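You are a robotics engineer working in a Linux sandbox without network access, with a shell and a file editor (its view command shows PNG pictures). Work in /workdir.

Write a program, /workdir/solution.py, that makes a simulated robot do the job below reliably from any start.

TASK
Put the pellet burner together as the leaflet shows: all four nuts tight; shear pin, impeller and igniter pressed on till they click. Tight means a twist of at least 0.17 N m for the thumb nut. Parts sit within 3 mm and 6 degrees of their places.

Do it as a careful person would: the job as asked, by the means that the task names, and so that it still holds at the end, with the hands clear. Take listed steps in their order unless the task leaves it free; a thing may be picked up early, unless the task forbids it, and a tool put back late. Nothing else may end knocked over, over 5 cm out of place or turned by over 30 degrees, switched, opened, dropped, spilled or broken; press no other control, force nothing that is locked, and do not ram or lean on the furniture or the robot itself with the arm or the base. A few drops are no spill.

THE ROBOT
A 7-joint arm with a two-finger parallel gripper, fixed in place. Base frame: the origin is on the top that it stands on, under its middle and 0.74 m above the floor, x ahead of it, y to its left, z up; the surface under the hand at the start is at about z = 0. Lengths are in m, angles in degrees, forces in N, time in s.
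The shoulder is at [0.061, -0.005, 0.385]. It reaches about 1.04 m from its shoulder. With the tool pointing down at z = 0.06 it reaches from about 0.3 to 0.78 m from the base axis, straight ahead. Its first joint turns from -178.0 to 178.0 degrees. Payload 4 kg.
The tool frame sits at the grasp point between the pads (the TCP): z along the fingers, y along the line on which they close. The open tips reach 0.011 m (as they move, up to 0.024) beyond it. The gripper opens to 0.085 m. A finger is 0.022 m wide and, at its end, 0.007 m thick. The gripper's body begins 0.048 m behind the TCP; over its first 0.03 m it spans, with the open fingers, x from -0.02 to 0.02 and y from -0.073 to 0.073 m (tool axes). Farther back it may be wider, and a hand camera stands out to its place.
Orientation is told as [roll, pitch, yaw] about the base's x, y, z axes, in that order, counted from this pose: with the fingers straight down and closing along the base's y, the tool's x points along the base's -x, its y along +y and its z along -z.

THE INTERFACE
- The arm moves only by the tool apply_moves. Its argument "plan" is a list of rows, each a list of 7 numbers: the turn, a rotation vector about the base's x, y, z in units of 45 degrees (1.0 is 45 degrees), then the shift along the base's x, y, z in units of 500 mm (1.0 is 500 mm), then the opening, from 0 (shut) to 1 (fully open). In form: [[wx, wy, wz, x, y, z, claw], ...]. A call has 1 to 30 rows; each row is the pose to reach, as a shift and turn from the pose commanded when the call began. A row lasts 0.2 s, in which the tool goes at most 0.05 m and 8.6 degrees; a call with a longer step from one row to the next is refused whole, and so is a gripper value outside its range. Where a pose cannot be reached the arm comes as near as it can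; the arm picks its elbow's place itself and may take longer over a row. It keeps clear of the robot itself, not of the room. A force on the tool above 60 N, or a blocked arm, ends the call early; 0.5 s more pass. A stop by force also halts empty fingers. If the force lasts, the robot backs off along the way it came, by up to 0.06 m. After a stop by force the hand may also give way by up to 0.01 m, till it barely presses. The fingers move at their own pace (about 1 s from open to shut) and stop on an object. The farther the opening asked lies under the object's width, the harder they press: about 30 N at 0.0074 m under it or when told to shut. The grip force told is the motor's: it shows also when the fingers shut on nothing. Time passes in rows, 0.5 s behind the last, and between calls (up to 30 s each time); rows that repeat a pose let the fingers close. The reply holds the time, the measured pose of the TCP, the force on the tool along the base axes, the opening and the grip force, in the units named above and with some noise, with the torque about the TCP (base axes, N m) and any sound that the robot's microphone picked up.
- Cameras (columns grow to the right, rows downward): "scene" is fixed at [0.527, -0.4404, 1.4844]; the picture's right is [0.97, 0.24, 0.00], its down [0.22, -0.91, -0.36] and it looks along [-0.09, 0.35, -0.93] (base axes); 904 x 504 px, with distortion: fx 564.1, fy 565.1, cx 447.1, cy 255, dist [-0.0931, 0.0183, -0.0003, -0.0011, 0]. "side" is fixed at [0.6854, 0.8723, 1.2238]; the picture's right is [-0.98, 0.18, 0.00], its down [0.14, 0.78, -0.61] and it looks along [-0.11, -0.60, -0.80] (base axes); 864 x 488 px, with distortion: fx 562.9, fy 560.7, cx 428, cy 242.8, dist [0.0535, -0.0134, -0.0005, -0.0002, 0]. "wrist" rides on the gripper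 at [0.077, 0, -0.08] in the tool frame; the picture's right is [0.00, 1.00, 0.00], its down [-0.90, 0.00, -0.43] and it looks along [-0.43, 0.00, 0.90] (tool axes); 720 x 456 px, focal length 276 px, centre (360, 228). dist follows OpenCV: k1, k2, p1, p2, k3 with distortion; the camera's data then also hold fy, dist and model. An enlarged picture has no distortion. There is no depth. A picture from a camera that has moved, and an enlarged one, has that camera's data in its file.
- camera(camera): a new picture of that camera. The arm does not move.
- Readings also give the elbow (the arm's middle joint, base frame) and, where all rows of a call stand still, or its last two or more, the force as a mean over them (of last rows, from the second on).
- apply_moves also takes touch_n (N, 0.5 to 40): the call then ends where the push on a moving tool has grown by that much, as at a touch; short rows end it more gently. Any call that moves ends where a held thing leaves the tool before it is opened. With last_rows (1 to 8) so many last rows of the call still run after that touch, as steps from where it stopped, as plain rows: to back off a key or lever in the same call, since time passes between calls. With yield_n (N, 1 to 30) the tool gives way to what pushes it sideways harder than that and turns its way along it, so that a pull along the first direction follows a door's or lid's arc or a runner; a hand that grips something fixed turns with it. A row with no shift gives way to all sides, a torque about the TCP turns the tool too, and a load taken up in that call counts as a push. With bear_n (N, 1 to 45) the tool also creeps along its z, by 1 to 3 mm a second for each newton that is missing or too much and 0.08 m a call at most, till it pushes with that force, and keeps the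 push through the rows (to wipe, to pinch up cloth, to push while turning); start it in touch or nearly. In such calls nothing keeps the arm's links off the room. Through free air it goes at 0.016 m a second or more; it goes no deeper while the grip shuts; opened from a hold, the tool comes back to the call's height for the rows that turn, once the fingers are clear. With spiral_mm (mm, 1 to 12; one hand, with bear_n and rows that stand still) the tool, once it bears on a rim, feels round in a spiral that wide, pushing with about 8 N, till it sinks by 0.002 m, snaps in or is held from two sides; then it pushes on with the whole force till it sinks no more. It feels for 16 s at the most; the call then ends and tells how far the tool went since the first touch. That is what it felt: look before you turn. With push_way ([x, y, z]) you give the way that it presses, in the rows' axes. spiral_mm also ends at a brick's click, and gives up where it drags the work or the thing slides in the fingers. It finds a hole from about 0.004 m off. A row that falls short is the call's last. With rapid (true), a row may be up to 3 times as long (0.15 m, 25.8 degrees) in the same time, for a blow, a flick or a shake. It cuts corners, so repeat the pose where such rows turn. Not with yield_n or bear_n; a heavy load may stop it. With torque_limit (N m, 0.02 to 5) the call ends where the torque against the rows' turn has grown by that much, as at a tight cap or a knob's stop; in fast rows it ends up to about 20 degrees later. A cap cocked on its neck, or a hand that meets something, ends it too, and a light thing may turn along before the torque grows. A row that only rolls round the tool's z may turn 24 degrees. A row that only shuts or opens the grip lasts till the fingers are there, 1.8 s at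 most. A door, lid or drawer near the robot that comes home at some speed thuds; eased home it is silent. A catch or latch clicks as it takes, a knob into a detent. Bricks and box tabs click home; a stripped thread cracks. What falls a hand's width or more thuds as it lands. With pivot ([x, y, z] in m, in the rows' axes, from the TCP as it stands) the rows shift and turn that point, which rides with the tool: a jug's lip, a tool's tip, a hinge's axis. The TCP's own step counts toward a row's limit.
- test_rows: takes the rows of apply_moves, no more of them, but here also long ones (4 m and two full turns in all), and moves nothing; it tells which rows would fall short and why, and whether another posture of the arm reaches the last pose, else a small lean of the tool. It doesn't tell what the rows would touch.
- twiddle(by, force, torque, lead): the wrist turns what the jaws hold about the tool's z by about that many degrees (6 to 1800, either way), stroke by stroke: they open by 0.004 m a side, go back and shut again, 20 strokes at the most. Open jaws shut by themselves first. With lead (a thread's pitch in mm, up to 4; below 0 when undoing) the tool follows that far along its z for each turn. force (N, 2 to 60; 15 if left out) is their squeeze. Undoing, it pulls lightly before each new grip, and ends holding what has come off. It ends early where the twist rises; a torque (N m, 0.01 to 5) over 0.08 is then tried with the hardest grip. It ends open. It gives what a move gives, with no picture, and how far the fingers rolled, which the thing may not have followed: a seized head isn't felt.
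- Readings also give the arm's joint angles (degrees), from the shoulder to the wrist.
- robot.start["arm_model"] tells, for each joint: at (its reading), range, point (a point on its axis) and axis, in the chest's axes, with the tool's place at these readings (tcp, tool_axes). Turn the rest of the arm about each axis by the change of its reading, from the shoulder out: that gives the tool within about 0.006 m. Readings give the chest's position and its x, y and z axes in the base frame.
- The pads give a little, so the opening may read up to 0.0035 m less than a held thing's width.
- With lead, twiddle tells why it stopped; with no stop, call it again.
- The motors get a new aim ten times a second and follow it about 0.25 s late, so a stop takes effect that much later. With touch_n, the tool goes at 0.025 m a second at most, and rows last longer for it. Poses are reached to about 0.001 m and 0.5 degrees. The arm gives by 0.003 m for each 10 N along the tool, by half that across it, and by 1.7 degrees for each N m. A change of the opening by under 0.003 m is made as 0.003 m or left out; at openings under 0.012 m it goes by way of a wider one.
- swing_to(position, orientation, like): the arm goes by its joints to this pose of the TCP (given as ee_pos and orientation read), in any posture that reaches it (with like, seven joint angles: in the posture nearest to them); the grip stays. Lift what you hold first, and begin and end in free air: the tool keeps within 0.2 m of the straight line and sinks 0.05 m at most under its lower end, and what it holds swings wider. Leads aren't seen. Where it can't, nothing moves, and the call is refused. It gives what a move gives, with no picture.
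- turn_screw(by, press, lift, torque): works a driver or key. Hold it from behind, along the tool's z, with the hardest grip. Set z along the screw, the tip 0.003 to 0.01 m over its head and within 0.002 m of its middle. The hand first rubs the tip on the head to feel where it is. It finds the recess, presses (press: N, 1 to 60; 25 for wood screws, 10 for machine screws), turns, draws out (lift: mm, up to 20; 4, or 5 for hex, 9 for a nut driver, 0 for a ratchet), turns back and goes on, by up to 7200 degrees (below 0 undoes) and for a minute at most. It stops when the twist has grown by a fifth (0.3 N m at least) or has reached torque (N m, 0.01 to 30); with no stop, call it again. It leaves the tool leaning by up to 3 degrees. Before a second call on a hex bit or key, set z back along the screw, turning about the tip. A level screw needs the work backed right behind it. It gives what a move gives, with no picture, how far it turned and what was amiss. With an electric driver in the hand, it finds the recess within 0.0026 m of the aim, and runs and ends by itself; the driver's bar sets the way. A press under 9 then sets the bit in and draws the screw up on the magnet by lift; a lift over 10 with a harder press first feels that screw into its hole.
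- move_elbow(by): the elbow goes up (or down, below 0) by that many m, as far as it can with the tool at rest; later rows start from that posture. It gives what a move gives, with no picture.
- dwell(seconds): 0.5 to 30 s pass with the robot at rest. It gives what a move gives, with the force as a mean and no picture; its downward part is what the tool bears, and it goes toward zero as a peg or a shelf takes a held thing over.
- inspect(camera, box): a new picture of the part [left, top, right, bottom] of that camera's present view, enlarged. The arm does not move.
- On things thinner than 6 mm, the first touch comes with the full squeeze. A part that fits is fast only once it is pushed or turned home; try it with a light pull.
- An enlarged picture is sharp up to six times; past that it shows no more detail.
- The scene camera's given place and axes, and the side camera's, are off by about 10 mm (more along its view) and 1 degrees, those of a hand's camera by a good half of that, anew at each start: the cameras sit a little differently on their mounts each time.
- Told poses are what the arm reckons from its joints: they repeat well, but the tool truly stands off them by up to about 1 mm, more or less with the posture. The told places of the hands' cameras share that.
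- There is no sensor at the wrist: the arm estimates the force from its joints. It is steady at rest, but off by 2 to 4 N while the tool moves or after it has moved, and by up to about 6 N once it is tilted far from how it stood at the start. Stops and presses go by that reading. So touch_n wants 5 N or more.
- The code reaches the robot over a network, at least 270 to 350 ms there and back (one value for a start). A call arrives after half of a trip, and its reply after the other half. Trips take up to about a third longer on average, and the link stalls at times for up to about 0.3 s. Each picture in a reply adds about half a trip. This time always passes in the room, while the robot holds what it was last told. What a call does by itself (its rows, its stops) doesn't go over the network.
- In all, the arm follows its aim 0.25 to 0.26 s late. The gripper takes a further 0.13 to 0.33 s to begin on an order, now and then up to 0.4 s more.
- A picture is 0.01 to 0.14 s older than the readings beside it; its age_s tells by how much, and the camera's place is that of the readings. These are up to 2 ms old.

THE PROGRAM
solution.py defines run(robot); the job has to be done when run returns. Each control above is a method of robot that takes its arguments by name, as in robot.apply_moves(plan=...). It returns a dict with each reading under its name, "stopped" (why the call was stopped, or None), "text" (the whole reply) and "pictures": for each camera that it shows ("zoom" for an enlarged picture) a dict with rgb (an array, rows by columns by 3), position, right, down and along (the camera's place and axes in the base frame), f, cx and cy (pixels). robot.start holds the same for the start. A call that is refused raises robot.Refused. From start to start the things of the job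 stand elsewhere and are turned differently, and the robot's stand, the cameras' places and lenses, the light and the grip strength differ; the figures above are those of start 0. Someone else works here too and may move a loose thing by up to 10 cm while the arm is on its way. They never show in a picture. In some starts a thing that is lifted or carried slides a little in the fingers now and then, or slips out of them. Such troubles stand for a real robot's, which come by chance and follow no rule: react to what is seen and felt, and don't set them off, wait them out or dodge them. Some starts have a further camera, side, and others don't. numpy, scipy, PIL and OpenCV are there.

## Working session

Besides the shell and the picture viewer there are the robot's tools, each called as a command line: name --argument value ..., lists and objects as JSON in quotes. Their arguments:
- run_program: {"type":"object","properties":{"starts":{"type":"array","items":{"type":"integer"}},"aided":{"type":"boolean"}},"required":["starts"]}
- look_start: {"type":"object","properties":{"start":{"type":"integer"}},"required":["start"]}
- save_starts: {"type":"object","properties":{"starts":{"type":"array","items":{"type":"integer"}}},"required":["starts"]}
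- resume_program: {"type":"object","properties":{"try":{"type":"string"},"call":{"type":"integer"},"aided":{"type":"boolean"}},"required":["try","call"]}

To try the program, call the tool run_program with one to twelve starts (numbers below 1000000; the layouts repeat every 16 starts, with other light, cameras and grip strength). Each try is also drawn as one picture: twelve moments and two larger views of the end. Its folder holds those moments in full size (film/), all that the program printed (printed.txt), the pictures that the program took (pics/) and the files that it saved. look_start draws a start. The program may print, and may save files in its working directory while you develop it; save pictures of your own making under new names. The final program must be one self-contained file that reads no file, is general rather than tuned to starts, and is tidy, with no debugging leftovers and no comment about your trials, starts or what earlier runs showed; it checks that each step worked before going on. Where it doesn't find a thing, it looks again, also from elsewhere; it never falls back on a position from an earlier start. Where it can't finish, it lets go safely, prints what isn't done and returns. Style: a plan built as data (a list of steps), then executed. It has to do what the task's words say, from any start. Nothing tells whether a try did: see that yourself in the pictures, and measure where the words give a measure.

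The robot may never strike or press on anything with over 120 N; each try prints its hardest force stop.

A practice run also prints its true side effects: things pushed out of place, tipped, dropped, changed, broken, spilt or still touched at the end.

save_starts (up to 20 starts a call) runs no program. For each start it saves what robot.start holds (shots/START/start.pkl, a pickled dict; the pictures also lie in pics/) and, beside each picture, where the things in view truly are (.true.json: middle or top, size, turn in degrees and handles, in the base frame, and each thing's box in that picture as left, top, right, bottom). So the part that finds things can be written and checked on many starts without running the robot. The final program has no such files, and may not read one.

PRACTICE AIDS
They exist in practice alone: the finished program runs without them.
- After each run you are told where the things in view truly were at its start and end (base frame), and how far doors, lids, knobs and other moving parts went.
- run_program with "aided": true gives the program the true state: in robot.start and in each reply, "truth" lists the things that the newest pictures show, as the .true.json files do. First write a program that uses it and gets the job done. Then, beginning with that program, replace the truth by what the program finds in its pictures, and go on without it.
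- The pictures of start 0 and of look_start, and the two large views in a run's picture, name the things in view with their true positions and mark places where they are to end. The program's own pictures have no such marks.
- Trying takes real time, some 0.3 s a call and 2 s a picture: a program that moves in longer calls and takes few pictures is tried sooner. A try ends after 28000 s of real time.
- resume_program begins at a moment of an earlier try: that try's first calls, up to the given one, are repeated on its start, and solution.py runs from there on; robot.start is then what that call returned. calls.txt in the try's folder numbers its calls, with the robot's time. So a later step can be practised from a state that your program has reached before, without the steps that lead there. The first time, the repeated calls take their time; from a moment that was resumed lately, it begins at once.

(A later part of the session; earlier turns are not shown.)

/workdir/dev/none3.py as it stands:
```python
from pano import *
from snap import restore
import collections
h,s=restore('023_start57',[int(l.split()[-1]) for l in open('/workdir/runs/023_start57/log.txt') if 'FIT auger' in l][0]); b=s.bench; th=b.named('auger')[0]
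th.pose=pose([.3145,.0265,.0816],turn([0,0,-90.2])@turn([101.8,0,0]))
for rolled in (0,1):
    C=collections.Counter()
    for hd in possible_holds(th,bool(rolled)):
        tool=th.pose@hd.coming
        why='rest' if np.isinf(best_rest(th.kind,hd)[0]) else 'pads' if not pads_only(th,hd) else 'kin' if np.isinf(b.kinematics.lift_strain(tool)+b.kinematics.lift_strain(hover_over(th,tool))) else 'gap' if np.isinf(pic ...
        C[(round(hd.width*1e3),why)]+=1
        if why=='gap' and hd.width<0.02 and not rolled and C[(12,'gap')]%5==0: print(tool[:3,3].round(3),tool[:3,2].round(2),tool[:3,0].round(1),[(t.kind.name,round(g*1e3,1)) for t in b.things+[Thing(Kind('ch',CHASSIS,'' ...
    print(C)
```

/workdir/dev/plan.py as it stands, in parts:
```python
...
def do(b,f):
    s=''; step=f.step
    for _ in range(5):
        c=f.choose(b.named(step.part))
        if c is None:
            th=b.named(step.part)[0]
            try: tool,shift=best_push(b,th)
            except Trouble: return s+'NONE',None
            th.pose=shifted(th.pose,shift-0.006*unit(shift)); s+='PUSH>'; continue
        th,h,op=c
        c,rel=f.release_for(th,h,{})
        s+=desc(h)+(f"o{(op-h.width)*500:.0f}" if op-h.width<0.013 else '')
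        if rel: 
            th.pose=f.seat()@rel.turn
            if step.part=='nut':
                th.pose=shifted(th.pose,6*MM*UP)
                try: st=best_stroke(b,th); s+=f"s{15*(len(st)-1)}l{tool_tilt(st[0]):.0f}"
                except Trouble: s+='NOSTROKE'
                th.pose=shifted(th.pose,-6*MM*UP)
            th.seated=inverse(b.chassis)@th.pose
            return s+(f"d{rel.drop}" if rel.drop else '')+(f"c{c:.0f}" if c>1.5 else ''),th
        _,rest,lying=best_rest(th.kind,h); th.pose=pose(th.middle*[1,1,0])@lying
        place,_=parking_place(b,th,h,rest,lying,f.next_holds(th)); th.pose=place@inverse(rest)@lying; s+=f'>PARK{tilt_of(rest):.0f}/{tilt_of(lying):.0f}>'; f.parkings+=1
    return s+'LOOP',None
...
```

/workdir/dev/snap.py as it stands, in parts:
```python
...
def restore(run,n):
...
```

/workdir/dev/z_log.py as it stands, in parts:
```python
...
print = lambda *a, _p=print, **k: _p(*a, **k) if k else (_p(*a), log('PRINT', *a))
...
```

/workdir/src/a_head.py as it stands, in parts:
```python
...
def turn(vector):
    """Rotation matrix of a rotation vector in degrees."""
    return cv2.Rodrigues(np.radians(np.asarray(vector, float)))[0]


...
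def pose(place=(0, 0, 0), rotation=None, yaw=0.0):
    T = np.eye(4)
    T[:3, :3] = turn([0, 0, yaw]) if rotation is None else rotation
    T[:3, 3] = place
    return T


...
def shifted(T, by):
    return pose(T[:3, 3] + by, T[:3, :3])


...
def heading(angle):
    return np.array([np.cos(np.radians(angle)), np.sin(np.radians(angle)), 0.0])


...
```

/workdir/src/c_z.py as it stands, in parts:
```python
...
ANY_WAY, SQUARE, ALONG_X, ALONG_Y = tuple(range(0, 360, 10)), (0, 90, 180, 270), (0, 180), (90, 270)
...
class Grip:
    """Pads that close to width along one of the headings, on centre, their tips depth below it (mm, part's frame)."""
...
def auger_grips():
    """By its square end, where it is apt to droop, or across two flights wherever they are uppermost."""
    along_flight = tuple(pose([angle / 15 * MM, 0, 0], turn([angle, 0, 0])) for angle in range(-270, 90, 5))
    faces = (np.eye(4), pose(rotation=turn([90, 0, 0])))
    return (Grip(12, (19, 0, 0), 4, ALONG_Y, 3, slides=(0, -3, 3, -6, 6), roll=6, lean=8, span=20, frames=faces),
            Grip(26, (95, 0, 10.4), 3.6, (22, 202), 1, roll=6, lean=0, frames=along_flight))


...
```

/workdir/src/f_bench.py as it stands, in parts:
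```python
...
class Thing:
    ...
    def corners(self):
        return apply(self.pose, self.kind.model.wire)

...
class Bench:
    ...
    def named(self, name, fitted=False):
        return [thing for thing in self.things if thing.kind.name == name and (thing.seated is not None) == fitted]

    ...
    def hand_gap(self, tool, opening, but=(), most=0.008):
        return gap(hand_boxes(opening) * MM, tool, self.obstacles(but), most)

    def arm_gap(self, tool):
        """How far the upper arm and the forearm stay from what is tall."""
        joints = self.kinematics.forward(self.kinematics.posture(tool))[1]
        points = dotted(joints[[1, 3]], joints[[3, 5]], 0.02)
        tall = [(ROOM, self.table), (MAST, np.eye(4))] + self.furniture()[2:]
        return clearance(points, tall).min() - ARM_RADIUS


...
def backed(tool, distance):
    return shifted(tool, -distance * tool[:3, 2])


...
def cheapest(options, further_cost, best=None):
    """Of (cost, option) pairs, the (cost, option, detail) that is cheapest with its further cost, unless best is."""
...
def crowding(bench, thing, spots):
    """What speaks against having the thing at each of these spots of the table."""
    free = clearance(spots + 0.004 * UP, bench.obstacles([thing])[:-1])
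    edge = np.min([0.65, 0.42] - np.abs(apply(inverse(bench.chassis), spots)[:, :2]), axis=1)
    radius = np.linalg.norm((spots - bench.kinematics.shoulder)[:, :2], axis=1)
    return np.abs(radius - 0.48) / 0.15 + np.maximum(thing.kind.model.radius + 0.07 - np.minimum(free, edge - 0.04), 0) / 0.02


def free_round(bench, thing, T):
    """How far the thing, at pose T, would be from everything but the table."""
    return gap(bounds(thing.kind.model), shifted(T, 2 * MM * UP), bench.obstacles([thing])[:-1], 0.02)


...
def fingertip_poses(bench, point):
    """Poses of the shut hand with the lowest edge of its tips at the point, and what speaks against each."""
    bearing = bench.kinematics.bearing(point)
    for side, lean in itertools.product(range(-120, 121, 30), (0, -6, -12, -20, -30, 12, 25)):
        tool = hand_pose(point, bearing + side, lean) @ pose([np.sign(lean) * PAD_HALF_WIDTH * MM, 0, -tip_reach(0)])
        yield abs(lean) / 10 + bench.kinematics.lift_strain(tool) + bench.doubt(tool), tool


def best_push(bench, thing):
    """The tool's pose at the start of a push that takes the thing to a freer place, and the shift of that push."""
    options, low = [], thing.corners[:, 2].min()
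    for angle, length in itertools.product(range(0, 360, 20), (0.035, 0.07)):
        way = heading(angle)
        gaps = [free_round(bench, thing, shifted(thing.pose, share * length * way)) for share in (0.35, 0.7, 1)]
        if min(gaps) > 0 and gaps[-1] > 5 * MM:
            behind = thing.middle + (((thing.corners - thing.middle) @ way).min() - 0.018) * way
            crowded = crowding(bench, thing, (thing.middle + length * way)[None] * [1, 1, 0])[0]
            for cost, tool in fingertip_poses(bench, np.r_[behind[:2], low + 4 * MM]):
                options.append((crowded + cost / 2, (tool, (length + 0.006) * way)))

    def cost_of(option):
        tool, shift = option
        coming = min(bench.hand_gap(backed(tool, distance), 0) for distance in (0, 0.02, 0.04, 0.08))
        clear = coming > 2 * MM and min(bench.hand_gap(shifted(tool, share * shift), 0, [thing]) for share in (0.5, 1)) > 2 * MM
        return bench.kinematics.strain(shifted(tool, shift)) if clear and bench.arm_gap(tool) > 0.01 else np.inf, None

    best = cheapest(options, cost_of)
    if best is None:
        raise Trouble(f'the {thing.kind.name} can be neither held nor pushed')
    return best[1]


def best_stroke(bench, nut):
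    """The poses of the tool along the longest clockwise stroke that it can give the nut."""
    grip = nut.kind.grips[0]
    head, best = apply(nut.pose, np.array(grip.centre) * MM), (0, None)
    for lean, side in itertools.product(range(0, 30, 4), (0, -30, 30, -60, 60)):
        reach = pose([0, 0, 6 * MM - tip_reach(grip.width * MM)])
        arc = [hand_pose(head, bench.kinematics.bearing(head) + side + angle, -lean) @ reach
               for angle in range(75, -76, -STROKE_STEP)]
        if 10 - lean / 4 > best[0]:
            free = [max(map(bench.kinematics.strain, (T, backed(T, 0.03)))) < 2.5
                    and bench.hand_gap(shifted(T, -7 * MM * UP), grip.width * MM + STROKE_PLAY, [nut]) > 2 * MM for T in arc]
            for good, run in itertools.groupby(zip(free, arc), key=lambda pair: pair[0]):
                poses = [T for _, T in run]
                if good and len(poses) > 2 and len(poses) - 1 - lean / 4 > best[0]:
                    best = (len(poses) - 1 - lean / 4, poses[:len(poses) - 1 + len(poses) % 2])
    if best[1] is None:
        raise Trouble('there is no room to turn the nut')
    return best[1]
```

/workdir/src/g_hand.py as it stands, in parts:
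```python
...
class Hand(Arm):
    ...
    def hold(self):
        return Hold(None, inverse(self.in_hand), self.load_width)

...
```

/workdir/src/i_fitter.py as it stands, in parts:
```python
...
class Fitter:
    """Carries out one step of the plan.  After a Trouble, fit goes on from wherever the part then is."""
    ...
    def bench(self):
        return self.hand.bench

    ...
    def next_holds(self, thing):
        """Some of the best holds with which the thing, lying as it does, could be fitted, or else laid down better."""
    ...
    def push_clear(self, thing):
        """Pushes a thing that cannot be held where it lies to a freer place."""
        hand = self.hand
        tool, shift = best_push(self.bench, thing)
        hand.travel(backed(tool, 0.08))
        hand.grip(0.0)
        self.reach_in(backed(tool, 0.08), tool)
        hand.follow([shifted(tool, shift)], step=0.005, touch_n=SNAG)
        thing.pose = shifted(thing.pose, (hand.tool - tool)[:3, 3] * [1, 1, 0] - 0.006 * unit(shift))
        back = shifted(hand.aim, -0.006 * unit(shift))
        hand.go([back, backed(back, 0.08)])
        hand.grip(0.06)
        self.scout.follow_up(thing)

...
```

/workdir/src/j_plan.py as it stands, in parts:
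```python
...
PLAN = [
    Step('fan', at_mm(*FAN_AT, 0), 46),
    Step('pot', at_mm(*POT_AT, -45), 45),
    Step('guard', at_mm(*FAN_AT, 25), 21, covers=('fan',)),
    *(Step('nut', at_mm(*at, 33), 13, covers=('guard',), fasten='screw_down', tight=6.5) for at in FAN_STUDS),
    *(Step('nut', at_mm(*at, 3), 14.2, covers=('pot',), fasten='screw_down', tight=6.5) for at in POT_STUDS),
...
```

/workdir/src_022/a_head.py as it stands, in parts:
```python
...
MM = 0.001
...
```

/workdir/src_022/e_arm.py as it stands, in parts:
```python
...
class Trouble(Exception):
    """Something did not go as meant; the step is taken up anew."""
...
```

```bash
cd /workdir; dev/ed.sh <<'E'
sub('src/c_z.py','''    faces = (np.eye(4), pose(rotation=turn([90, 0, 0])))
    return (Grip(12, (19, 0, 0), 4, ALONG_Y, 3, slides=(0, -3, 3, -6, 6), roll=6, lean=8, span=20, frames=faces),
''','''    faces = tuple(pose(rotation=turn([angle, 0, 0])) for angle in SQUARE)
    return (Grip(12, (19, 0, 0), 4, ALONG_Y, 3, slides=(0, -3, 3, -6, 6), roll=6, lean=8, span=20, frames=faces),
            Grip(12, (19, 0, 0), 4, ALONG_Y, 12, slides=(0, -6, 6), roll=12, lean=40, span=20, frames=faces),
''')
cut('src/f_bench.py','def best_push(','def best_stroke(','''def best_push(bench, thing, holds):
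    """The tool's pose at the start of a push that takes the thing to a freer place, if possible one where it can be
    taken with one of the holds, and the shift of that push."""
    options, low = [], thing.corners[:, 2].min()
    for angle, length in itertools.product(range(0, 360, 20), (0.035, 0.07, 0.12)):
        way = heading(angle)
        gaps = [free_round(bench, thing, shifted(thing.pose, share * length * way)) for share in (0.25, 0.5, 0.75, 1)]
        if min(gaps) > 0 and gaps[-1] > 5 * MM:
            behind = thing.middle + (((thing.corners - thing.middle) @ way).min() - 0.018) * way
            crowded = crowding(bench, thing, (thing.middle + length * way)[None] * [1, 1, 0])[0]
            there = shifted(thing.pose, length * way)
            crowded += min([12, *(grip_strain(bench, thing, there, hold) for hold in holds)]) + length / 0.1
            for cost, tool in fingertip_poses(bench, np.r_[behind[:2], low + 4 * MM]):
                options.append((crowded + cost / 2, (tool, (length + 0.006) * way)))

    def cost_of(option):
        tool, shift = option
        coming = min(bench.hand_gap(backed(tool, distance), 0) for distance in (0, 0.02, 0.04, 0.08))
        clear = coming > 2 * MM and min(bench.hand_gap(shifted(tool, share * shift), 0, [thing]) for share in (0.5, 1)) > 2 * MM
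        return bench.kinematics.strain(shifted(tool, shift)) if clear and bench.arm_gap(tool) > 0.01 else np.inf, None

    best = cheapest(options, cost_of)
    if best is None:
        raise Trouble(f'the {thing.kind.name} can be neither held nor pushed')
    return best[1]


''')
sub('src/f_bench.py','''def best_push(''','''def grip_strain(bench, thing, T, hold):
    """Roughly what would speak against taking the thing with this hold if it lay at pose T."""
    tool = T @ hold.coming
    strain = max(map(bench.kinematics.lift_strain, (tool, backed(tool, 0.07))))
    return strain if np.isfinite(strain) and bench.hand_gap(tool, hold.width + 0.008, [thing]) > MM else np.inf


def best_push(''')
sub('src/i_fitter.py','best_push(self.bench, thing)','best_push(self.bench, thing, self.next_holds(thing))')
sub('dev/plan.py','best_push(b,th)','best_push(b,th,f.next_holds(th))')
E
cd dev; python none3.py; cat > none4.py <<'E'
from pano import *
from snap import restore
import plan
h,s=restore('023_start53',396); b=s.bench; th=b.named('motor')[0]; h.hand=h
f=plan.Fitter(h,[st for st in PLAN if st.part=='motor'][0]); print(len(f.next_holds(th)))
t0=time.time(); print(plan.do(b,f)[0],time.time()-t0)
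E
python none4.py; time python fallen.py 2 2 motor cover pot fan
```

```text
Counter({(12, 'kin'): 158, (26, 'gap'): 22, (26, 'kin'): 22, (12, 'gap'): 2})
Counter({(12, 'kin'): 412, (12, 'gap'): 81, (26, 'gap'): 47, (26, 'kin'): 43, (12, 'ok'): 5, (12, 'pads'): 2})
8
PUSH>t110>PARK90/90>t55 5.80485725402832
motor     rest 1  91 k  7 seed 511 free 16   4s t50>PARK0/0>t8
motor     rest 1  91 k 12 seed 950 free 20   8s t50>PARK0/0>t0
motor     rest 2  90 k  0 seed 144 free 20   7s t80>PARK30/0>t0
motor     rest 2  90 k 13 seed 948 free 11  11s t40>PARK0/0>t8
motor     rest 3 114 k  3 seed 311 free 20  10s PUSH>PUSH>PUSH>PUSH>PUSH>LOOP
motor     rest 3 114 k 13 seed 423 free 12   9s t90>PARK40/0>t5
motor     rest 4 111 k  4 seed 827 free 20   6s t70o5>PARK20/0>t8
motor     rest 4 111 k  4 seed 409 free 18   3s t110>PARK90/90>t55
motor     rest 5 114 k 10 seed 549 free 20   2s t80r12>PARK30/0>t0
motor     rest 5 114 k  1 seed 27 free 18   4s t90>PARK40/0>t16
motor     rest 6 114 k 13 seed 753 free 20   8s t80>PARK30/0>t5
motor     rest 6 114 k 13 seed 538 free 20  10s PUSH>t80r6o6>PARK30/0>t5
motor     rest 7 134 k 13 seed 329 free  5   5s PUSH>t100>PARK50/0>t5
motor     rest 7 134 k  7 seed 788 free 20   4s t90>PARK40/0>t16
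motor     rest 8 137 k  1 seed 303 free 10   7s PUSH>t90>PARK40/0>t12
motor     rest 8 137 k  1 seed 453 free 20   4s t90>PARK40/0>t12
motor     rest 9 144 k 15 seed 134 free  5  15s PUSH>PUSH>PUSH>PUSH>NONE
motor     rest 9 144 k  6 seed 403 free 20  10s PUSH>PUSH>PUSH>PUSH>PUSH>LOOP
motor     rest 10 146 k 14 seed 203 free 13  12s PUSH>PUSH>PUSH>PUSH>PUSH>LOOP
motor 8 missing
motor     rest 11 145 k  0 seed 750 free 20  13s PUSH>PUSH>PUSH>PUSH>PUSH>LOOP
motor     rest 11 145 k  0 seed 280 free  2  11s PUSH>PUSH>PUSH>PUSH>PUSH>LOOP
cover     rest 1  90 k  7 seed 485 free 20   9s t80>PARK30/0>t12
cover     rest 1  90 k  1 seed 980 free 20  19s t70>PARK20/0>t12
cover     rest 2  90 k 11 seed 961 free 20   8s t70>PARK20/0>t0
cover     rest 2  90 k  1 seed 724 free 20   2s t80>PARK30/0>t12
cover     rest 3  90 k  4 seed 541 free 20  18s t50>PARK0/0>t12
cover     rest 3  90 k 14 seed 276 free 20  16s t35>PARK0/0>t0
cover     rest 4  90 k 11 seed 160 free 20   0s t55
cover     rest 4  90 k  5 seed 969 free 20  10s t45>PARK0/0>t5
cover     rest 5 175 k  6 seed 516 free 20  15s t140r12>PARK90/90>t60r6>PARK10/0>t0
cover     rest 5 175 k  4 seed 115 free 20  30s t140r18>PARK90/90>t50>PARK0/0>t12
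pot       rest 1  44 k  6 seed 623 free 20  30s t30>PARK0/0>t5
pot       rest 1  44 k  7 seed 776 free 20   3s t5
pot       rest 2  44 k  5 seed 613 free 20   4s t40
pot       rest 2  44 k 12 seed 917 free 15   2s t12
pot       rest 3  50 k  6 seed 39 free 20  28s t45>PARK0/0>t5
pot       rest 3  50 k 11 seed 528 free  2   4s t30
pot       rest 4  50 k 13 seed 459 free 15   3s t12
pot       rest 4  50 k  5 seed 62 free 20   3s t55
pot       rest 5  44 k  7 seed 641 free 20   3s t5
pot       rest 5  44 k 12 seed 852 free 20   3s t55
pot       rest 6  56 k  3 seed 592 free 20   5s t30
pot       rest 6  56 k 12 seed 260 free 16   2s t16
pot       rest 7  56 k  5 seed 839 free 20   2s t40
pot       rest 7  56 k  9 seed 509 free 20   2s t50
pot       rest 8  90 k 10 seed 510 free 20   1s t45c2
pot       rest 8  90 k 15 seed 753 free 20  16s t70>PARK20/0>t0
pot       rest 9  90 k  0 seed 147 free 20  21s t55>PARK5/0>t5
pot       rest 9  90 k  8 seed 819 free 20   1s t55
pot       rest 10  90 k  1 seed 683 free 20   1s t45
pot       rest 10  90 k 12 seed 787 free 20   1s t55
pot       rest 11 180 k 13 seed 191 free  6   5s t140>PARK94/90>t45
pot       rest 11 180 k  8 seed 802 free 20   8s t140>PARK90/56>t50
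fan       rest 1  90 k  5 seed 191 free 20   1s t35c5
fan       rest 1  90 k  7 seed 81 free 20   1s t50
fan       rest 2 180 k  3 seed 855 free  4   4s t150r6>PARK100/90>t50
fan       rest 2 180 k 10 seed 861 free 20   3s t140r6>PARK90/90>t50
real	3m46.890s
user	7m28.562s
sys	0m0.116s
```

```bash
cd /workdir && ls && ls src dev && wc -l src/*.py && cat dev/build.sh
```

```text
__pycache__
dev
pics
runs
shots
solution.py
src
src_019
src_022
start0
dev:
augers.py
base.py
build.sh
cal.pkl
cal.py
ch1.pkl
ch1.py
ch2.pkl
ch2.py
ch3.pkl
ch3.py
dbg1.py
det.pkl
det.py
det2.py
drift.py
ed.sh
entries.py
fallen.py
fp.py
fp2.py
fp3.py
geo.py
glare.py
joint.py
kin.py
leads.py
lg.sh
lib.py
mont.py
none.py
none2.py
none3.py
none4.py
obst.py
one.py
ortho.py
pano.py
parts.pkl
parts1.py
parts2.py
parts3.py
parts4.py
parts5.py
plan.py
refit_test.py
rest_test.py
shapefit.py
smoke.py
snap.py
sub.py
t.py
t24.py
t24b.py
t24c.py
t41.py
t41b.py
t41c.py
t41d.py
twist.py
verify.py
z_log.py
z_mix.py
z_nonuts.py
z_nutexp.py
z_short.py
z_small.py
z_survey.py
z_torque.py
z_which.py
z_zdrop.py

src:
a_head.py
b_shapes.py
c_parts.py
c_z.py
d_vision.py
d_w_search.py
e_arm.py
f_bench.py
g_hand.py
h_scout.py
i_fitter.py
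j_plan.py
    86 src/a_head.py
   122 src/b_shapes.py
   177 src/c_parts.py
   104 src/c_z.py
   288 src/d_vision.py
    74 src/d_w_search.py
   208 src/e_arm.py
   376 src/f_bench.py
   136 src/g_hand.py
   325 src/h_scout.py
   435 src/i_fitter.py
   107 src/j_plan.py
  2438 total
#!/bin/bash
# usage: build.sh [extra dev file ...]   concatenates src/[a-y]_*.py (+ extras) into solution.py
cd /workdir
python - "$@" <<'PY'
import glob,sys
files=sorted(glob.glob('src/[a-y]_*.py'))+sys.argv[1:]
open('solution.py','w').write('\n\n\n'.join(open(f).read().strip('\n') for f in files)+'\n')
PY
python -m py_compile solution.py && wc -l solution.py
```

```bash
cd /workdir && cat src/a_head.py src/b_shapes.py src/c_parts.py src/c_z.py
```

```text
"""Assembles the pellet burner as its leaflet shows.

Every part is found by fitting an edge model to wrist-camera pictures, picked up, measured again in the
fingers, lined up with its seat and set down by touch.  Lengths are in m (models in mm), angles in degrees.
"""
import contextlib
import copy
import functools
import itertools
from dataclasses import dataclass

import cv2
import numpy as np
from scipy.optimize import least_squares
from scipy.spatial import ConvexHull
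from scipy.spatial.transform import Rotation

MM = 0.001
UP = np.array([0.0, 0.0, 1.0])


# ---------------------------------------------------------------- poses

def unit(v):
    v = np.asarray(v, float)
    return v / np.maximum(np.linalg.norm(v, axis=-1, keepdims=True), 1e-12)


def turn(vector):
    """Rotation matrix of a rotation vector in degrees."""
    return cv2.Rodrigues(np.radians(np.asarray(vector, float)))[0]


def turn_of(matrix):
    """Rotation vector in degrees of a rotation matrix (or of a pose)."""
    return Rotation.from_matrix(matrix[:3, :3]).as_rotvec(degrees=True)


def pose(place=(0, 0, 0), rotation=None, yaw=0.0):
    T = np.eye(4)
    T[:3, :3] = turn([0, 0, yaw]) if rotation is None else rotation
    T[:3, 3] = place
    return T


def inverse(T):
    return pose(-T[:3, :3].T @ T[:3, 3], T[:3, :3].T)


def apply(T, points):
    return np.asarray(points, float) @ T[:3, :3].T + T[:3, 3]


def shifted(T, by):
    return pose(T[:3, 3] + by, T[:3, :3])


def turned(T, vector, about):
    return pose(about, turn(vector)) @ shifted(T, -about)


def yaw_of(T):
    return np.degrees(np.arctan2(T[1, 0], T[0, 0]))


def tilt_of(T):
    return np.degrees(np.arccos(np.clip(T[2, 2], -1, 1)))


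def wrap(angle, period=360.0):
    return (angle + period / 2) % period - period / 2


def heading(angle):
    return np.array([np.cos(np.radians(angle)), np.sin(np.radians(angle)), 0.0])


def apart(A, B):
    """Distance between the origins of two poses."""
    return float(np.linalg.norm(A[:3, 3] - B[:3, 3]))


def angle_between(A, B):
    return float(np.linalg.norm(turn_of(B @ inverse(A))))


# ---------------------------------------------------------------- edge models

@dataclass
class Piece:
    """A convex solid (or, without planes, a line drawn on one).  An edge row holds both ends, the normals of
    both faces, and whether it shows only as an outline."""
    edges: np.ndarray
    planes: np.ndarray = None
    corners: np.ndarray = None
    colour: str = None

    def moved(self, T):
        R, t, e = T[:3, :3], T[:3, 3], self.edges
        edges = np.hstack([apply(T, e[:, 0:3]), apply(T, e[:, 3:6]), e[:, 6:9] @ R.T, e[:, 9:12] @ R.T, e[:, 12:]])
        if self.planes is None:
            return Piece(edges)
        normals = self.planes[:, :3] @ R.T
        return Piece(edges, np.c_[normals, self.planes[:, 3] + normals @ t], apply(T, self.corners), self.colour)


def circle(r, x=0.0, y=0.0, n=24):
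    a = np.arange(n) * 2 * np.pi / n
    return np.c_[x + r * np.cos(a), y + r * np.sin(a)]


def rect(x0, x1, y0, y1):
    return np.array([[x0, y0], [x1, y0], [x1, y1], [x0, y1]], float)


def square(half, x=0.0):
    return rect(x - half, x + half, -half, half)


def loft(foot, z0, top, z1, colour=None, show='fst'):
    """The solid between two outlines; show names the edges to use: foot, sides, top, or the top as an outline only."""
    n = len(foot)
    low, high = np.c_[foot, np.full(n, z0)] * MM, np.c_[top, np.full(n, z1)] * MM
    side = unit(np.cross(np.roll(low, -1, 0) - low, high - low))
    up, flag = np.tile(UP, (n, 1)), np.zeros((n, 1))
    rows = {'f': np.hstack([low, np.roll(low, -1, 0), side, -up, flag]),
            't': np.hstack([high, np.roll(high, -1, 0), side, up, flag]),
            'o': np.hstack([high, np.roll(high, -1, 0), side, up, flag + 1]),
            's': np.hstack([low, high, side, np.roll(side, 1, 0), flag + (n > 4)])}
    planes = np.vstack([np.c_[side, (side * low).sum(1)], [0, 0, 1, z1 * MM], [0, 0, -1, -z0 * MM]])
    return Piece(np.vstack([rows[k] for k in show] or [np.zeros((0, 13))]), planes, np.vstack([low, high]), colour)


def box(x0, x1, y0, y1, z0, z1, colour=None, show='fst'):
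    return loft(rect(x0, x1, y0, y1), z0, rect(x0, x1, y0, y1), z1, colour, show)


def cylinder(r, z0, z1, x=0.0, y=0.0, colour=None, show='fst', n=24, top=None):
    return loft(circle(r, x, y, n), z0, circle(top or r, x, y, n), z1, colour, show)


def rounded(profile, colour=None, show='so'):
    """Cones stacked through (r, z) points, whose joints show as an outline only; show holds for the lowest."""
    cones = [cylinder(r, z0, z1, colour=colour, show='so' if k else show, top=top)
             for k, ((r, z0), (top, z1)) in enumerate(zip(profile, profile[1:]))]
    for cone, above in zip(cones, cones[1:]):
        cone.edges[-24:, 9:12] = above.edges[-24:, 6:9]
    return cones


def fillet(r, z, size):
    """The profile of a rounded upper edge."""
    return [(r - size + size * np.cos(angle), z - size + size * np.sin(angle)) for angle in np.linspace(0, np.pi / 2, 4)]


def line(outline, z, facing=1.0):
    """A closed outline on a level face, such as the rim of a hole."""
    p = np.c_[outline, np.full(len(outline), z)] * MM
    up = np.tile(UP * facing, (len(p), 1))
    return Piece(np.hstack([p, np.roll(p, -1, 0), up, up, np.zeros((len(p), 1))]))


def dotted(starts, ends, gap):
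    """Points at most gap apart along line segments."""
    counts = np.ceil(np.linalg.norm(ends - starts, axis=1) / gap).astype(int) + 1
    return np.vstack([np.linspace(a, b, n) for a, b, n in zip(starts, ends, counts)])


class Model:
    def __init__(self, pieces):
        self.pieces = pieces
        self.edges = np.vstack([p.edges for p in pieces])
        self.solids = [p for p in pieces if p.planes is not None]
        self.corners = np.vstack([p.corners for p in self.solids])
        self.low, self.high = self.corners.min(0), self.corners.max(0)
        self.middle = (self.low + self.high) / 2
        self.radius = np.linalg.norm(self.corners - self.middle, axis=1).max()
        self.planes = np.vstack([p.planes for p in self.solids])
        self.first = np.cumsum([0] + [len(p.planes) for p in self.solids[:-1]])

    def wire(self):
        """Points along all edges."""
        lines = [self.edges[:, :6]]
        for low, high in (np.split(solid.corners, 2) for solid in self.solids):
            lines += [np.hstack(pair) for pair in ((low, high), (low, np.roll(low, 1, 0)), (high, np.roll(high, 1, 0)))]
        lines = np.vstack(lines)
        return np.unique(dotted(lines[:, :3], lines[:, 3:], max(3 * MM, self.radius / 70)).round(4), axis=0)

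    def entry(self, eye, points, grow=0.0):
        """For each ray from eye and each solid: the share of the way to its point at which it enters, or inf."""
        normals = self.planes[:, :3]
        rate = (points - eye) @ normals.T
        rate[np.abs(rate) < 1e-12] = 1e-12
        share = (self.planes[:, 3] + grow - normals @ eye) / rate
        enter = np.maximum.reduceat(np.where(rate < 0, share, -np.inf), self.first, axis=1)
        leave = np.minimum.reduceat(np.where(rate > 0, share, np.inf), self.first, axis=1)
        return np.where((enter < leave) & (leave > 0), enter, np.inf)

    def hides(self, eye, points, grow=-0.25 * MM):
        return self.entry(eye, points, grow).min(1) < 1

    def distance(self, points):
        """Roughly how far points lie outside the model; below 0 inside."""
        over = points @ self.planes[:, :3].T - self.planes[:, 3]
        return np.maximum.reduceat(over, self.first, axis=1).min(1)


# ---------------------------------------------------------------- the burner's parts (mm, origin under the middle)

DECK = 60.0      # height of the chassis' top, which is the origin of the chassis
AXIS = -17.5     # the auger's line on the chassis
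FAN_AT, POT_AT, IGNITER_AT = (-20.0, 60.8), (112.3, AXIS), (158.7, 27.7)
FAN_STUDS = [(FAN_AT[0] + d, FAN_AT[1] + d) for d in (-24.6, 24.6)]
POT_STUDS = [(POT_AT[0], AXIS + d) for d in (62.4, -62.4)]
LYING = pose(rotation=turn([0, 90, 0]))


def stud(r, height, x, y, foot=0.0):
    neck = height - 0.6 * r
    return [cylinder(r, foot, neck, x, y, show='s', n=12), cylinder(r, neck, height, x, y, show='t', n=12, top=0.65 * r)]


def corner_holes(z, facing=1):
    return [line(circle(3.5, x, y, 12), z, facing) for x in (-24.6, 24.6) for y in (-24.6, 24.6)]


def chassis_model():
    pieces = [box(-180.3, 180.3, -97.9, 97.9, -DECK, 0, show='t'), line(circle(20.3, *FAN_AT, 20), 0),
              line(circle(32.7, *POT_AT, 20), 0), line(circle(5.8, *IGNITER_AT, 20), 0),
              box(-52.1, 76.2, AXIS - 16.6, AXIS + 16.6, 0, 4.7, show='t'),
              box(-72.2, -55.3, AXIS - 17.1, AXIS + 17.1, 0, 7, show='t')]
    for side, fan, pot in zip((-1, 1), FAN_STUDS, POT_STUDS):
        def span(a, b):
            return sorted((AXIS + side * a, AXIS + side * b))
        pieces += stud(4, 16.1, -145.6, AXIS + side * 36.1) + stud(2.5, 46, *fan) + stud(2.5, 17.2, *pot)
        pieces += [box(-52.1, 76.2, *span(16.6, 20.6), 0, 17.4, show='s'),
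                   loft(rect(-52.1, 76.2, *span(16.6, 20.6)), 17.4, rect(-52.1, 76.2, *span(16.6, 18.7)), 21.2,
                        show='t'),
                   box(-54.9, -51.4, *span(21, 26.5), 0, 8, show=''), box(75.4, 78.9, *span(21, 26.5), 0, 8, show='')]
        pieces += [box(x - 12, x + 12, *sorted((side * 97.9, side * 121)), -DECK, 7 - DECK, show='') for x in (-130, 130)]
    return Model(pieces)


def fan_model():
    return Model([box(-30, 30, -30, 30, 0, 25, 'dark'), line(circle(26.9, n=32), 25), line(circle(26.9, n=32), 0, -1),
                  cylinder(9.8, 24, 25.2, colour='blue', show='t')] + corner_holes(25) + corner_holes(0, -1))


def guard_model():
    rings = [line(circle(r), 6.8) for r in (21.4, 18.8, 14.4, 11.7)]
    return Model([box(-30, 30, -30, 30, 0, 6.8, 'blue', 'fs'), line(square(30), 8)] + rings + corner_holes(8))


def pot_model():
    return Model([cylinder(27.9, 0, 5, show='f', n=32, top=31.1), cylinder(31.1, 5, 59.3, 0, 0, 'dark', 'st', 32),
                  line(circle(28, n=32), 59.3), box(-12, 12, -74.2, 74.2, 45, 48, 'dark', 'ft')]
                 + [line(circle(3.6, 0, y, 12), 48) for y in (-62.3, 62.3)])


def nut_model():
    return Model([cylinder(6.6, 0, 11.8, colour='yellow', show='fs'), cylinder(12.6, 11.8, 23, colour='yellow', n=12),
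                  line(circle(2.8, n=12), 23)])


def bearing_model():
    return Model([box(-5.9, 5.9, -15, 15, 0, 12, 'white'), box(-5.9, 5.9, -15, -6.9, 12, 27.6, 'white', 'st'),
                  box(-5.9, 5.9, 6.9, 15, 12, 27.6, 'white', 'st')])


def motor_model():
    coupling = [box(21.4, 56, -10, 10, 5.8, 12.5, 'grey', 'fs'), line(circle(3.3, 43.1, 0, 12), 12.5)]
    for side in (-1, 1):
        wall, lip = (rect(21.4, 56, *sorted((side * inner, side * 10))) for inner in (6.7, 8.1))
        coupling += [loft(wall, 12.5, wall, 21.9, show='s'), loft(wall, 21.9, lip, 24.7, show='st')]
    return Model([box(-21.8, 21.8, -46.1, 46.1, 0, 3.9, 'grey', 't'), box(-21.4, 21.4, -24.3, 24.3, 3.9, 38.4, 'grey', 'so'),
                  box(-19.75, 19.75, -8, 21.8, 38.4, 58.3, 'grey', 'st'), box(-13.5, 13.5, -23.4, -8, 40, 55.7, 'orange', 'o'),
                  cylinder(8, 58.3, 62.5, 0, 6, 'yellow'), *stud(2.5, 74.6, 0, 6, 62.5), *coupling,
                  line(circle(5, 0, -36.2, 12), 3.9), line(circle(5, 0, 36.2, 12), 3.9)])


def auger_model():
    """Its origin is the middle of the pin hole; it lies along x."""
    pieces = [box(-11.8, 15.9, -6, 6, -5.9, 5.9, 'grey'), cylinder(5.9, 15.9, 174.4, 0, 0, 'grey', 'st').moved(LYING),
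              line(circle(3.3, n=12), 5.9), line(circle(3.3, n=12), -5.9, -1)]
    turns = np.linspace(0, 5, 101)
    out = np.c_[0 * turns, np.cos(2 * np.pi * turns), np.sin(2 * np.pi * turns)]
    for start in (51.9, 54.0):
        rim = (13.9 * out + np.outer(start + 24 * turns, [1, 0, 0])) * MM
        pieces.append(Piece(np.hstack([rim[:-1], rim[1:], out[:-1], out[1:], np.zeros((100, 1))])))
    return Model(pieces)


def impeller_model():
    blade = box(7, 26.3, -7.15, 7.15, -0.9, 0.9, 'white').moved(pose([0, 0, 4.3 * MM], turn([30, 0, 0])))
    return Model(rounded([(8.1, 0), *fillet(8.1, 22, 2.3)], 'white') + [blade.moved(pose(yaw=60 * k)) for k in range(6)])


def pin_model():
    shaft = rounded([(1.5, 0), (2.4, 1.4), (2.4, 18)], show='fso')
    return Model(shaft + rounded([(9, 18), *fillet(9, 31.1, 2.2)], 'red', 'fso'))


def igniter_model():
    rod = rounded([(3, 0), (4.6, 1.8), (4.6, 48.2)], show='fso')
    return Model(rod + rounded([(8.55, 48.2), (8.55, 72.4), (5.1, 76.4)], 'white', 'fso') + [line(circle(5.1), 76.4)])


def cover_model():
    return Model([box(-62.1, 62.1, -24.4, 24.4, 36.4, 39.3, 'red', 't'), box(-62.1, 62.1, -24.4, -21.5, 0, 39.2, 'red', 'fs'),
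                  box(-62.1, 62.1, 21.5, 24.4, 0, 39.2, 'red', 'fs'), box(-50.1, -18.3, -15.9, 15.9, 39.3, 46.8, show='st'),
                  line(square(13.2, -34.2), 46.8)])


def spreader_model():
    return Model([cylinder(26.2, 0, 8.5, show='fs'), cylinder(31.2, 8.5, 11.6), cylinder(27.4, 31.8, 42.1, colour='steel', n=32),
                  cylinder(27, 42.1, 46, colour='steel', show='', top=8), cylinder(20, 11.6, 31.8, show='')])


def funnel_model():
    return Model([loft(square(10.8), 0, square(12.2), 9, show='f'), loft(square(14.2), 9, square(26), 32, show=''),
                  box(-26.1, 26.1, -26.1, 26.1, 32, 46.1, 'grey', 'ft'), line(square(24), 46.1)])


def block_model():
    return Model([box(-39.9, 39.9, -20.1, 20.1, 0, 56, 'wood')])


def rest_model():
    """The low wooden rest of the auger."""
    return Model([box(-85.5, 85.5, -22.5, 22.5, 0, 6, 'wood', 't'), box(-78.5, -56.5, -22.5, 22.5, 6, 14, 'wood', 't')])


def mug_model():
    return Model([cylinder(38.5, 0, 94, colour='yellow'), line(circle(35), 94)])


def leaflet_model():
    sheet = box(-210, 210, 0, 299, -2, 0, show='t').moved(pose([0, 0, 6 * MM], turn([60, 0, 0])))
    return Model([sheet, box(-210, 210, 0, 190, 0, 6, show=''), box(-210, 210, 140, 190, 6, 235, show='')])


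def base_model():
    """The robot's own foot, plate, column and mast."""
    return Model([cylinder(122, 0, 69), box(-127, 122, -131, 217, 69, 103), cylinder(55, 103, 430, 60, 0, n=12),
                  cylinder(52, 103, 120, -55, 168, n=12), cylinder(38, 120, 900, -55, 168, n=12)])


def room_model():
    """The table that the chassis is screwed to, and the wall behind it."""
    return Model([box(-650, 650, -425, 450, -300, 0), box(-1200, 1200, 450, 900, 0, 1500)])


def at_mm(x, y, z):
    return pose(np.array([x, y, z]) * MM)


IN_STAND = {'igniter': at_mm(-20, 0, 8), 'pin': at_mm(20, 0, 38)}
CHASSIS, LEAFLET, BASE, ROOM = chassis_model(), leaflet_model(), base_model(), room_model()
MAST, MUG_HANDLE = Model([cylinder(58, 120, 1100, -55, 168, n=12)]), Model([cylinder(72, 15, 85, n=12)])


def hand_boxes(opening):
    """Boxes (x0, x1, y0, y1, z0, z1; mm in the tool frame) round the hand and wrist at this opening (m)."""
    half, tip = opening / MM / 2, tip_reach(opening) / MM
    knuckle = 57 + 0.39 * half
    finger = [(-11, 11, half, half + 7.5, tip - 20, tip), (-11, 11, half, half + 13, tip - 38, tip - 20),
              (-14, 14, half + 3, half + 24, tip - 48, tip - 38), (-20, 20, half + 2, half + 31, tip - 62, tip - 48),
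              (-20, 20, 0, knuckle, -95, min(tip - 62, -48))]
    mirrored = [(x0, x1, -y1, -y0, z0, z1) for x0, x1, y0, y1, z0, z1 in finger]
    body = [(-40, 40, -42, 42, -142, -68), (-47, 47, -47, 47, -355, -142), (30, 108, -24, 24, -122, -68),
            (-64, -30, -28, 28, -135, -68), (30, 88, -52, 52, -180, -135)]
    return np.array(finger + mirrored + body)


def tip_reach(opening):
    """How far the finger tips stand beyond the tool point at this opening."""
    return (np.sqrt(57.15 ** 2 - (opening / MM / 2 - 4.9) ** 2) - 32.4) * MM


@functools.cache
def finger_model(opening):
    return Model([box(*b, show='') for b in hand_boxes(opening)[[0, 1, 2, 3, 5, 6, 7, 8]]])


# ---------------------------------------------------------------- kinds of things and how to hold them

ANY_WAY, SQUARE, ALONG_X, ALONG_Y = tuple(range(0, 360, 10)), (0, 90, 180, 270), (0, 180), (90, 270)


@dataclass
class Grip:
    """Pads that close to width along one of the headings, on centre, their tips depth below it (mm, part's frame)."""
    width: float
    centre: tuple
    depth: float
    headings: tuple
    cost: float = 0.0
    slides: tuple = (0,)           # other places for the pads along the faces
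    roll: int = 18                 # how far the hand may come leaning over one finger
    lean: int = 180                # how far it may lean about the line between the pads
    span: float = 0.0              # how much of the part's length the pads have to cover
    frames: tuple = (np.eye(4),)   # the places on the part at which all this holds


def auger_grips():
    """By its square end, where it is apt to droop, or across two flights wherever they are uppermost."""
    along_flight = tuple(pose([angle / 15 * MM, 0, 0], turn([angle, 0, 0])) for angle in range(-270, 90, 5))
    faces = tuple(pose(rotation=turn([angle, 0, 0])) for angle in SQUARE)
    return (Grip(12, (19, 0, 0), 4, ALONG_Y, 3, slides=(0, -3, 3, -6, 6), roll=6, lean=8, span=20, frames=faces),
            Grip(12, (19, 0, 0), 4, ALONG_Y, 12, slides=(0, -6, 6), roll=12, lean=40, span=20, frames=faces),
            Grip(26, (95, 0, 10.4), 3.6, (22, 202), 1, roll=6, lean=0, frames=along_flight))


@dataclass(eq=False)
class Kind:
    name: str
    model: Model
    colour: str
    period: int            # the turn after which it looks and fits the same; 0 if it is round
    usual: float           # how well a clear picture of it matches
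    balance: tuple = ()    # its centre of mass, in mm
    grips: tuple = ()
    count: int = 1
    rolls: bool = False    # whether it may lie rolled about its length, and fits upside down too
    topples: bool = True   # whether it may come to lie otherwise than upright

    def symmetries(self):
        return [pose(yaw=yaw) for yaw in range(0, 360, self.period or 10)] + [pose(rotation=turn([180, 0, 0]))] * self.rolls

    def alike(self):
        """The turns with which it sits in its place as well."""
        return [pose(yaw=yaw) for yaw in ANY_WAY] if self.period <= 60 else self.symmetries

    def rests(self):
        """The poses in which it can lie on a level surface, from upright to upside down."""
        if not (self.grips and self.topples):
            return [np.eye(4)]
        if self.rolls:
            return [pose(-self.model.wire[:, 2].min() * UP, turn([roll, 0, 0])) for roll in (0, 30, -30, 60, -60, 90)]
        points, rests = self.model.wire, {}
        for normal in np.unique(ConvexHull(points).equations[:, :3].round(3), axis=0):
            tilt, side = np.degrees([np.arccos(np.clip(-normal[2], -1, 1)), np.arctan2(normal[1], normal[0])])
            T = pose(rotation=turn([0, tilt, 0])) @ pose(yaw=-side * (1 < tilt < 179))
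            lying, (x, y, _) = apply(T, points) / MM, apply(T, self.balance)
            foot = cv2.convexHull(np.float32(lying[lying[:, 2] < lying[:, 2].min() + 0.4, :2]))
            if cv2.pointPolygonTest(foot, (x, y), True) > -1 and cv2.arcLength(foot, True) > 20:
                T = T if self.period else pose(rotation=turn([0, tilt, 0]))
                key = round(tilt / 12), round(wrap(side + 1, self.period or 1) / 25) * (6 < tilt < 174)
                rests.setdefault(key, []).append((cv2.contourArea(foot), shifted(T, -lying[:, 2].min() * MM * UP)))
        return [max(rests[key], key=lambda rest: rest[0])[1] for key in sorted(rests)]


KINDS = {kind.name: kind for kind in (
    Kind('fan', fan_model(), 'dark', 90, 0.72, (0, 0, 12), (Grip(60, (0, 0, 16), 8, SQUARE, slides=(0, -17, 17)),)),
    Kind('pot', pot_model(), 'dark', 180, 0.8, (0, 0, 28), (Grip(62.2, (0, 0, 54.5), 6.5, ANY_WAY, roll=12),)),
    Kind('guard', guard_model(), 'blue', 90, 0.75, (0, 0, 4),
         (Grip(60, (0, 0, 5), 3, SQUARE, slides=(0, -21, 21), roll=0),), topples=False),
    Kind('nut', nut_model(), 'yellow', 0, 0.8, (0, 0, 15),
         (Grip(24.7, (0, 0, 17.4), 8, ANY_WAY), Grip(13.2, (0, 0, 5), 5, ANY_WAY, 1, roll=0)), count=4),
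    Kind('bearing', bearing_model(), 'white', 180, 0.7, (0, 0, 12),
         (Grip(11.8, (0, 0, 17), 7.5, ALONG_X, 0.3), Grip(30, (0, 0, 19), 8.5, ALONG_Y))),
    Kind('motor', motor_model(), 'grey', 360, 0.76, (2, 0, 25),
         (Grip(49.4, (0, 0, 29), 10, ALONG_Y), Grip(42.8, (0, 0, 32), 6.5, ALONG_X, 0.5))),
    Kind('auger', auger_model(), 'steel', 360, 0.62, (88, 0, 0), auger_grips(), rolls=True),
    Kind('impeller', impeller_model(), 'white', 60, 0.74, (0, 0, 8),
         (Grip(16.2, (0, 0, 16), 5.8, ANY_WAY, roll=6), Grip(52.6, (0, 0, 4.3), 5, tuple(range(0, 360, 60)), 4, roll=0))),
    Kind('pin', pin_model(), 'red', 0, 0.82, (0, 0, 23.5),
         (Grip(18, (0, 0, 25.5), 4.5, ANY_WAY, roll=6), Grip(4.8, (0, 0, 8), 7, ANY_WAY, 1, roll=0))),
    Kind('igniter', igniter_model(), 'white', 0, 0.8, (0, 0, 47), (Grip(17.2, (0, 0, 62), 9, ANY_WAY, roll=6),)),
    Kind('cover', cover_model(), 'red', 360, 0.88, (0, 0, 27),
         (Grip(48.8, (0, 0, 30), 10, ALONG_Y, slides=(0, -15, 15, -30, 30, -45, 45)),
          Grip(31.8, (-34.2, 0, 44), 3.7, ALONG_X, 1.5, roll=6))),
    Kind('spreader', spreader_model(), 'steel', 0, 0.72, (0, 0, 22),
         (Grip(54.8, (0, 0, 37), 8, ANY_WAY, roll=12), Grip(62.4, (0, 0, 10), 6, ANY_WAY, 3, roll=0))),
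    Kind('funnel', funnel_model(), 'grey', 90, 0.8, (0, 0, 28),
         (Grip(52.2, (0, 0, 39), 8, SQUARE, slides=(0, -12, 12)), Grip(23.5, (0, 0, 4), 4, SQUARE, 2, roll=0))),
    Kind('stand', block_model(), 'wood', 360, 0.8),
    Kind('rest', rest_model(), 'wood', 360, 0.6),
    Kind('mug', mug_model(), 'yellow', 0, 0.7))}


def filled_stand(names):
    """The wooden stand as it looks with these parts in it."""
    parts = [piece.moved(IN_STAND[name]) for name in names for piece in KINDS[name].model.pieces]
    return Model(KINDS['stand'].model.pieces + parts)
```

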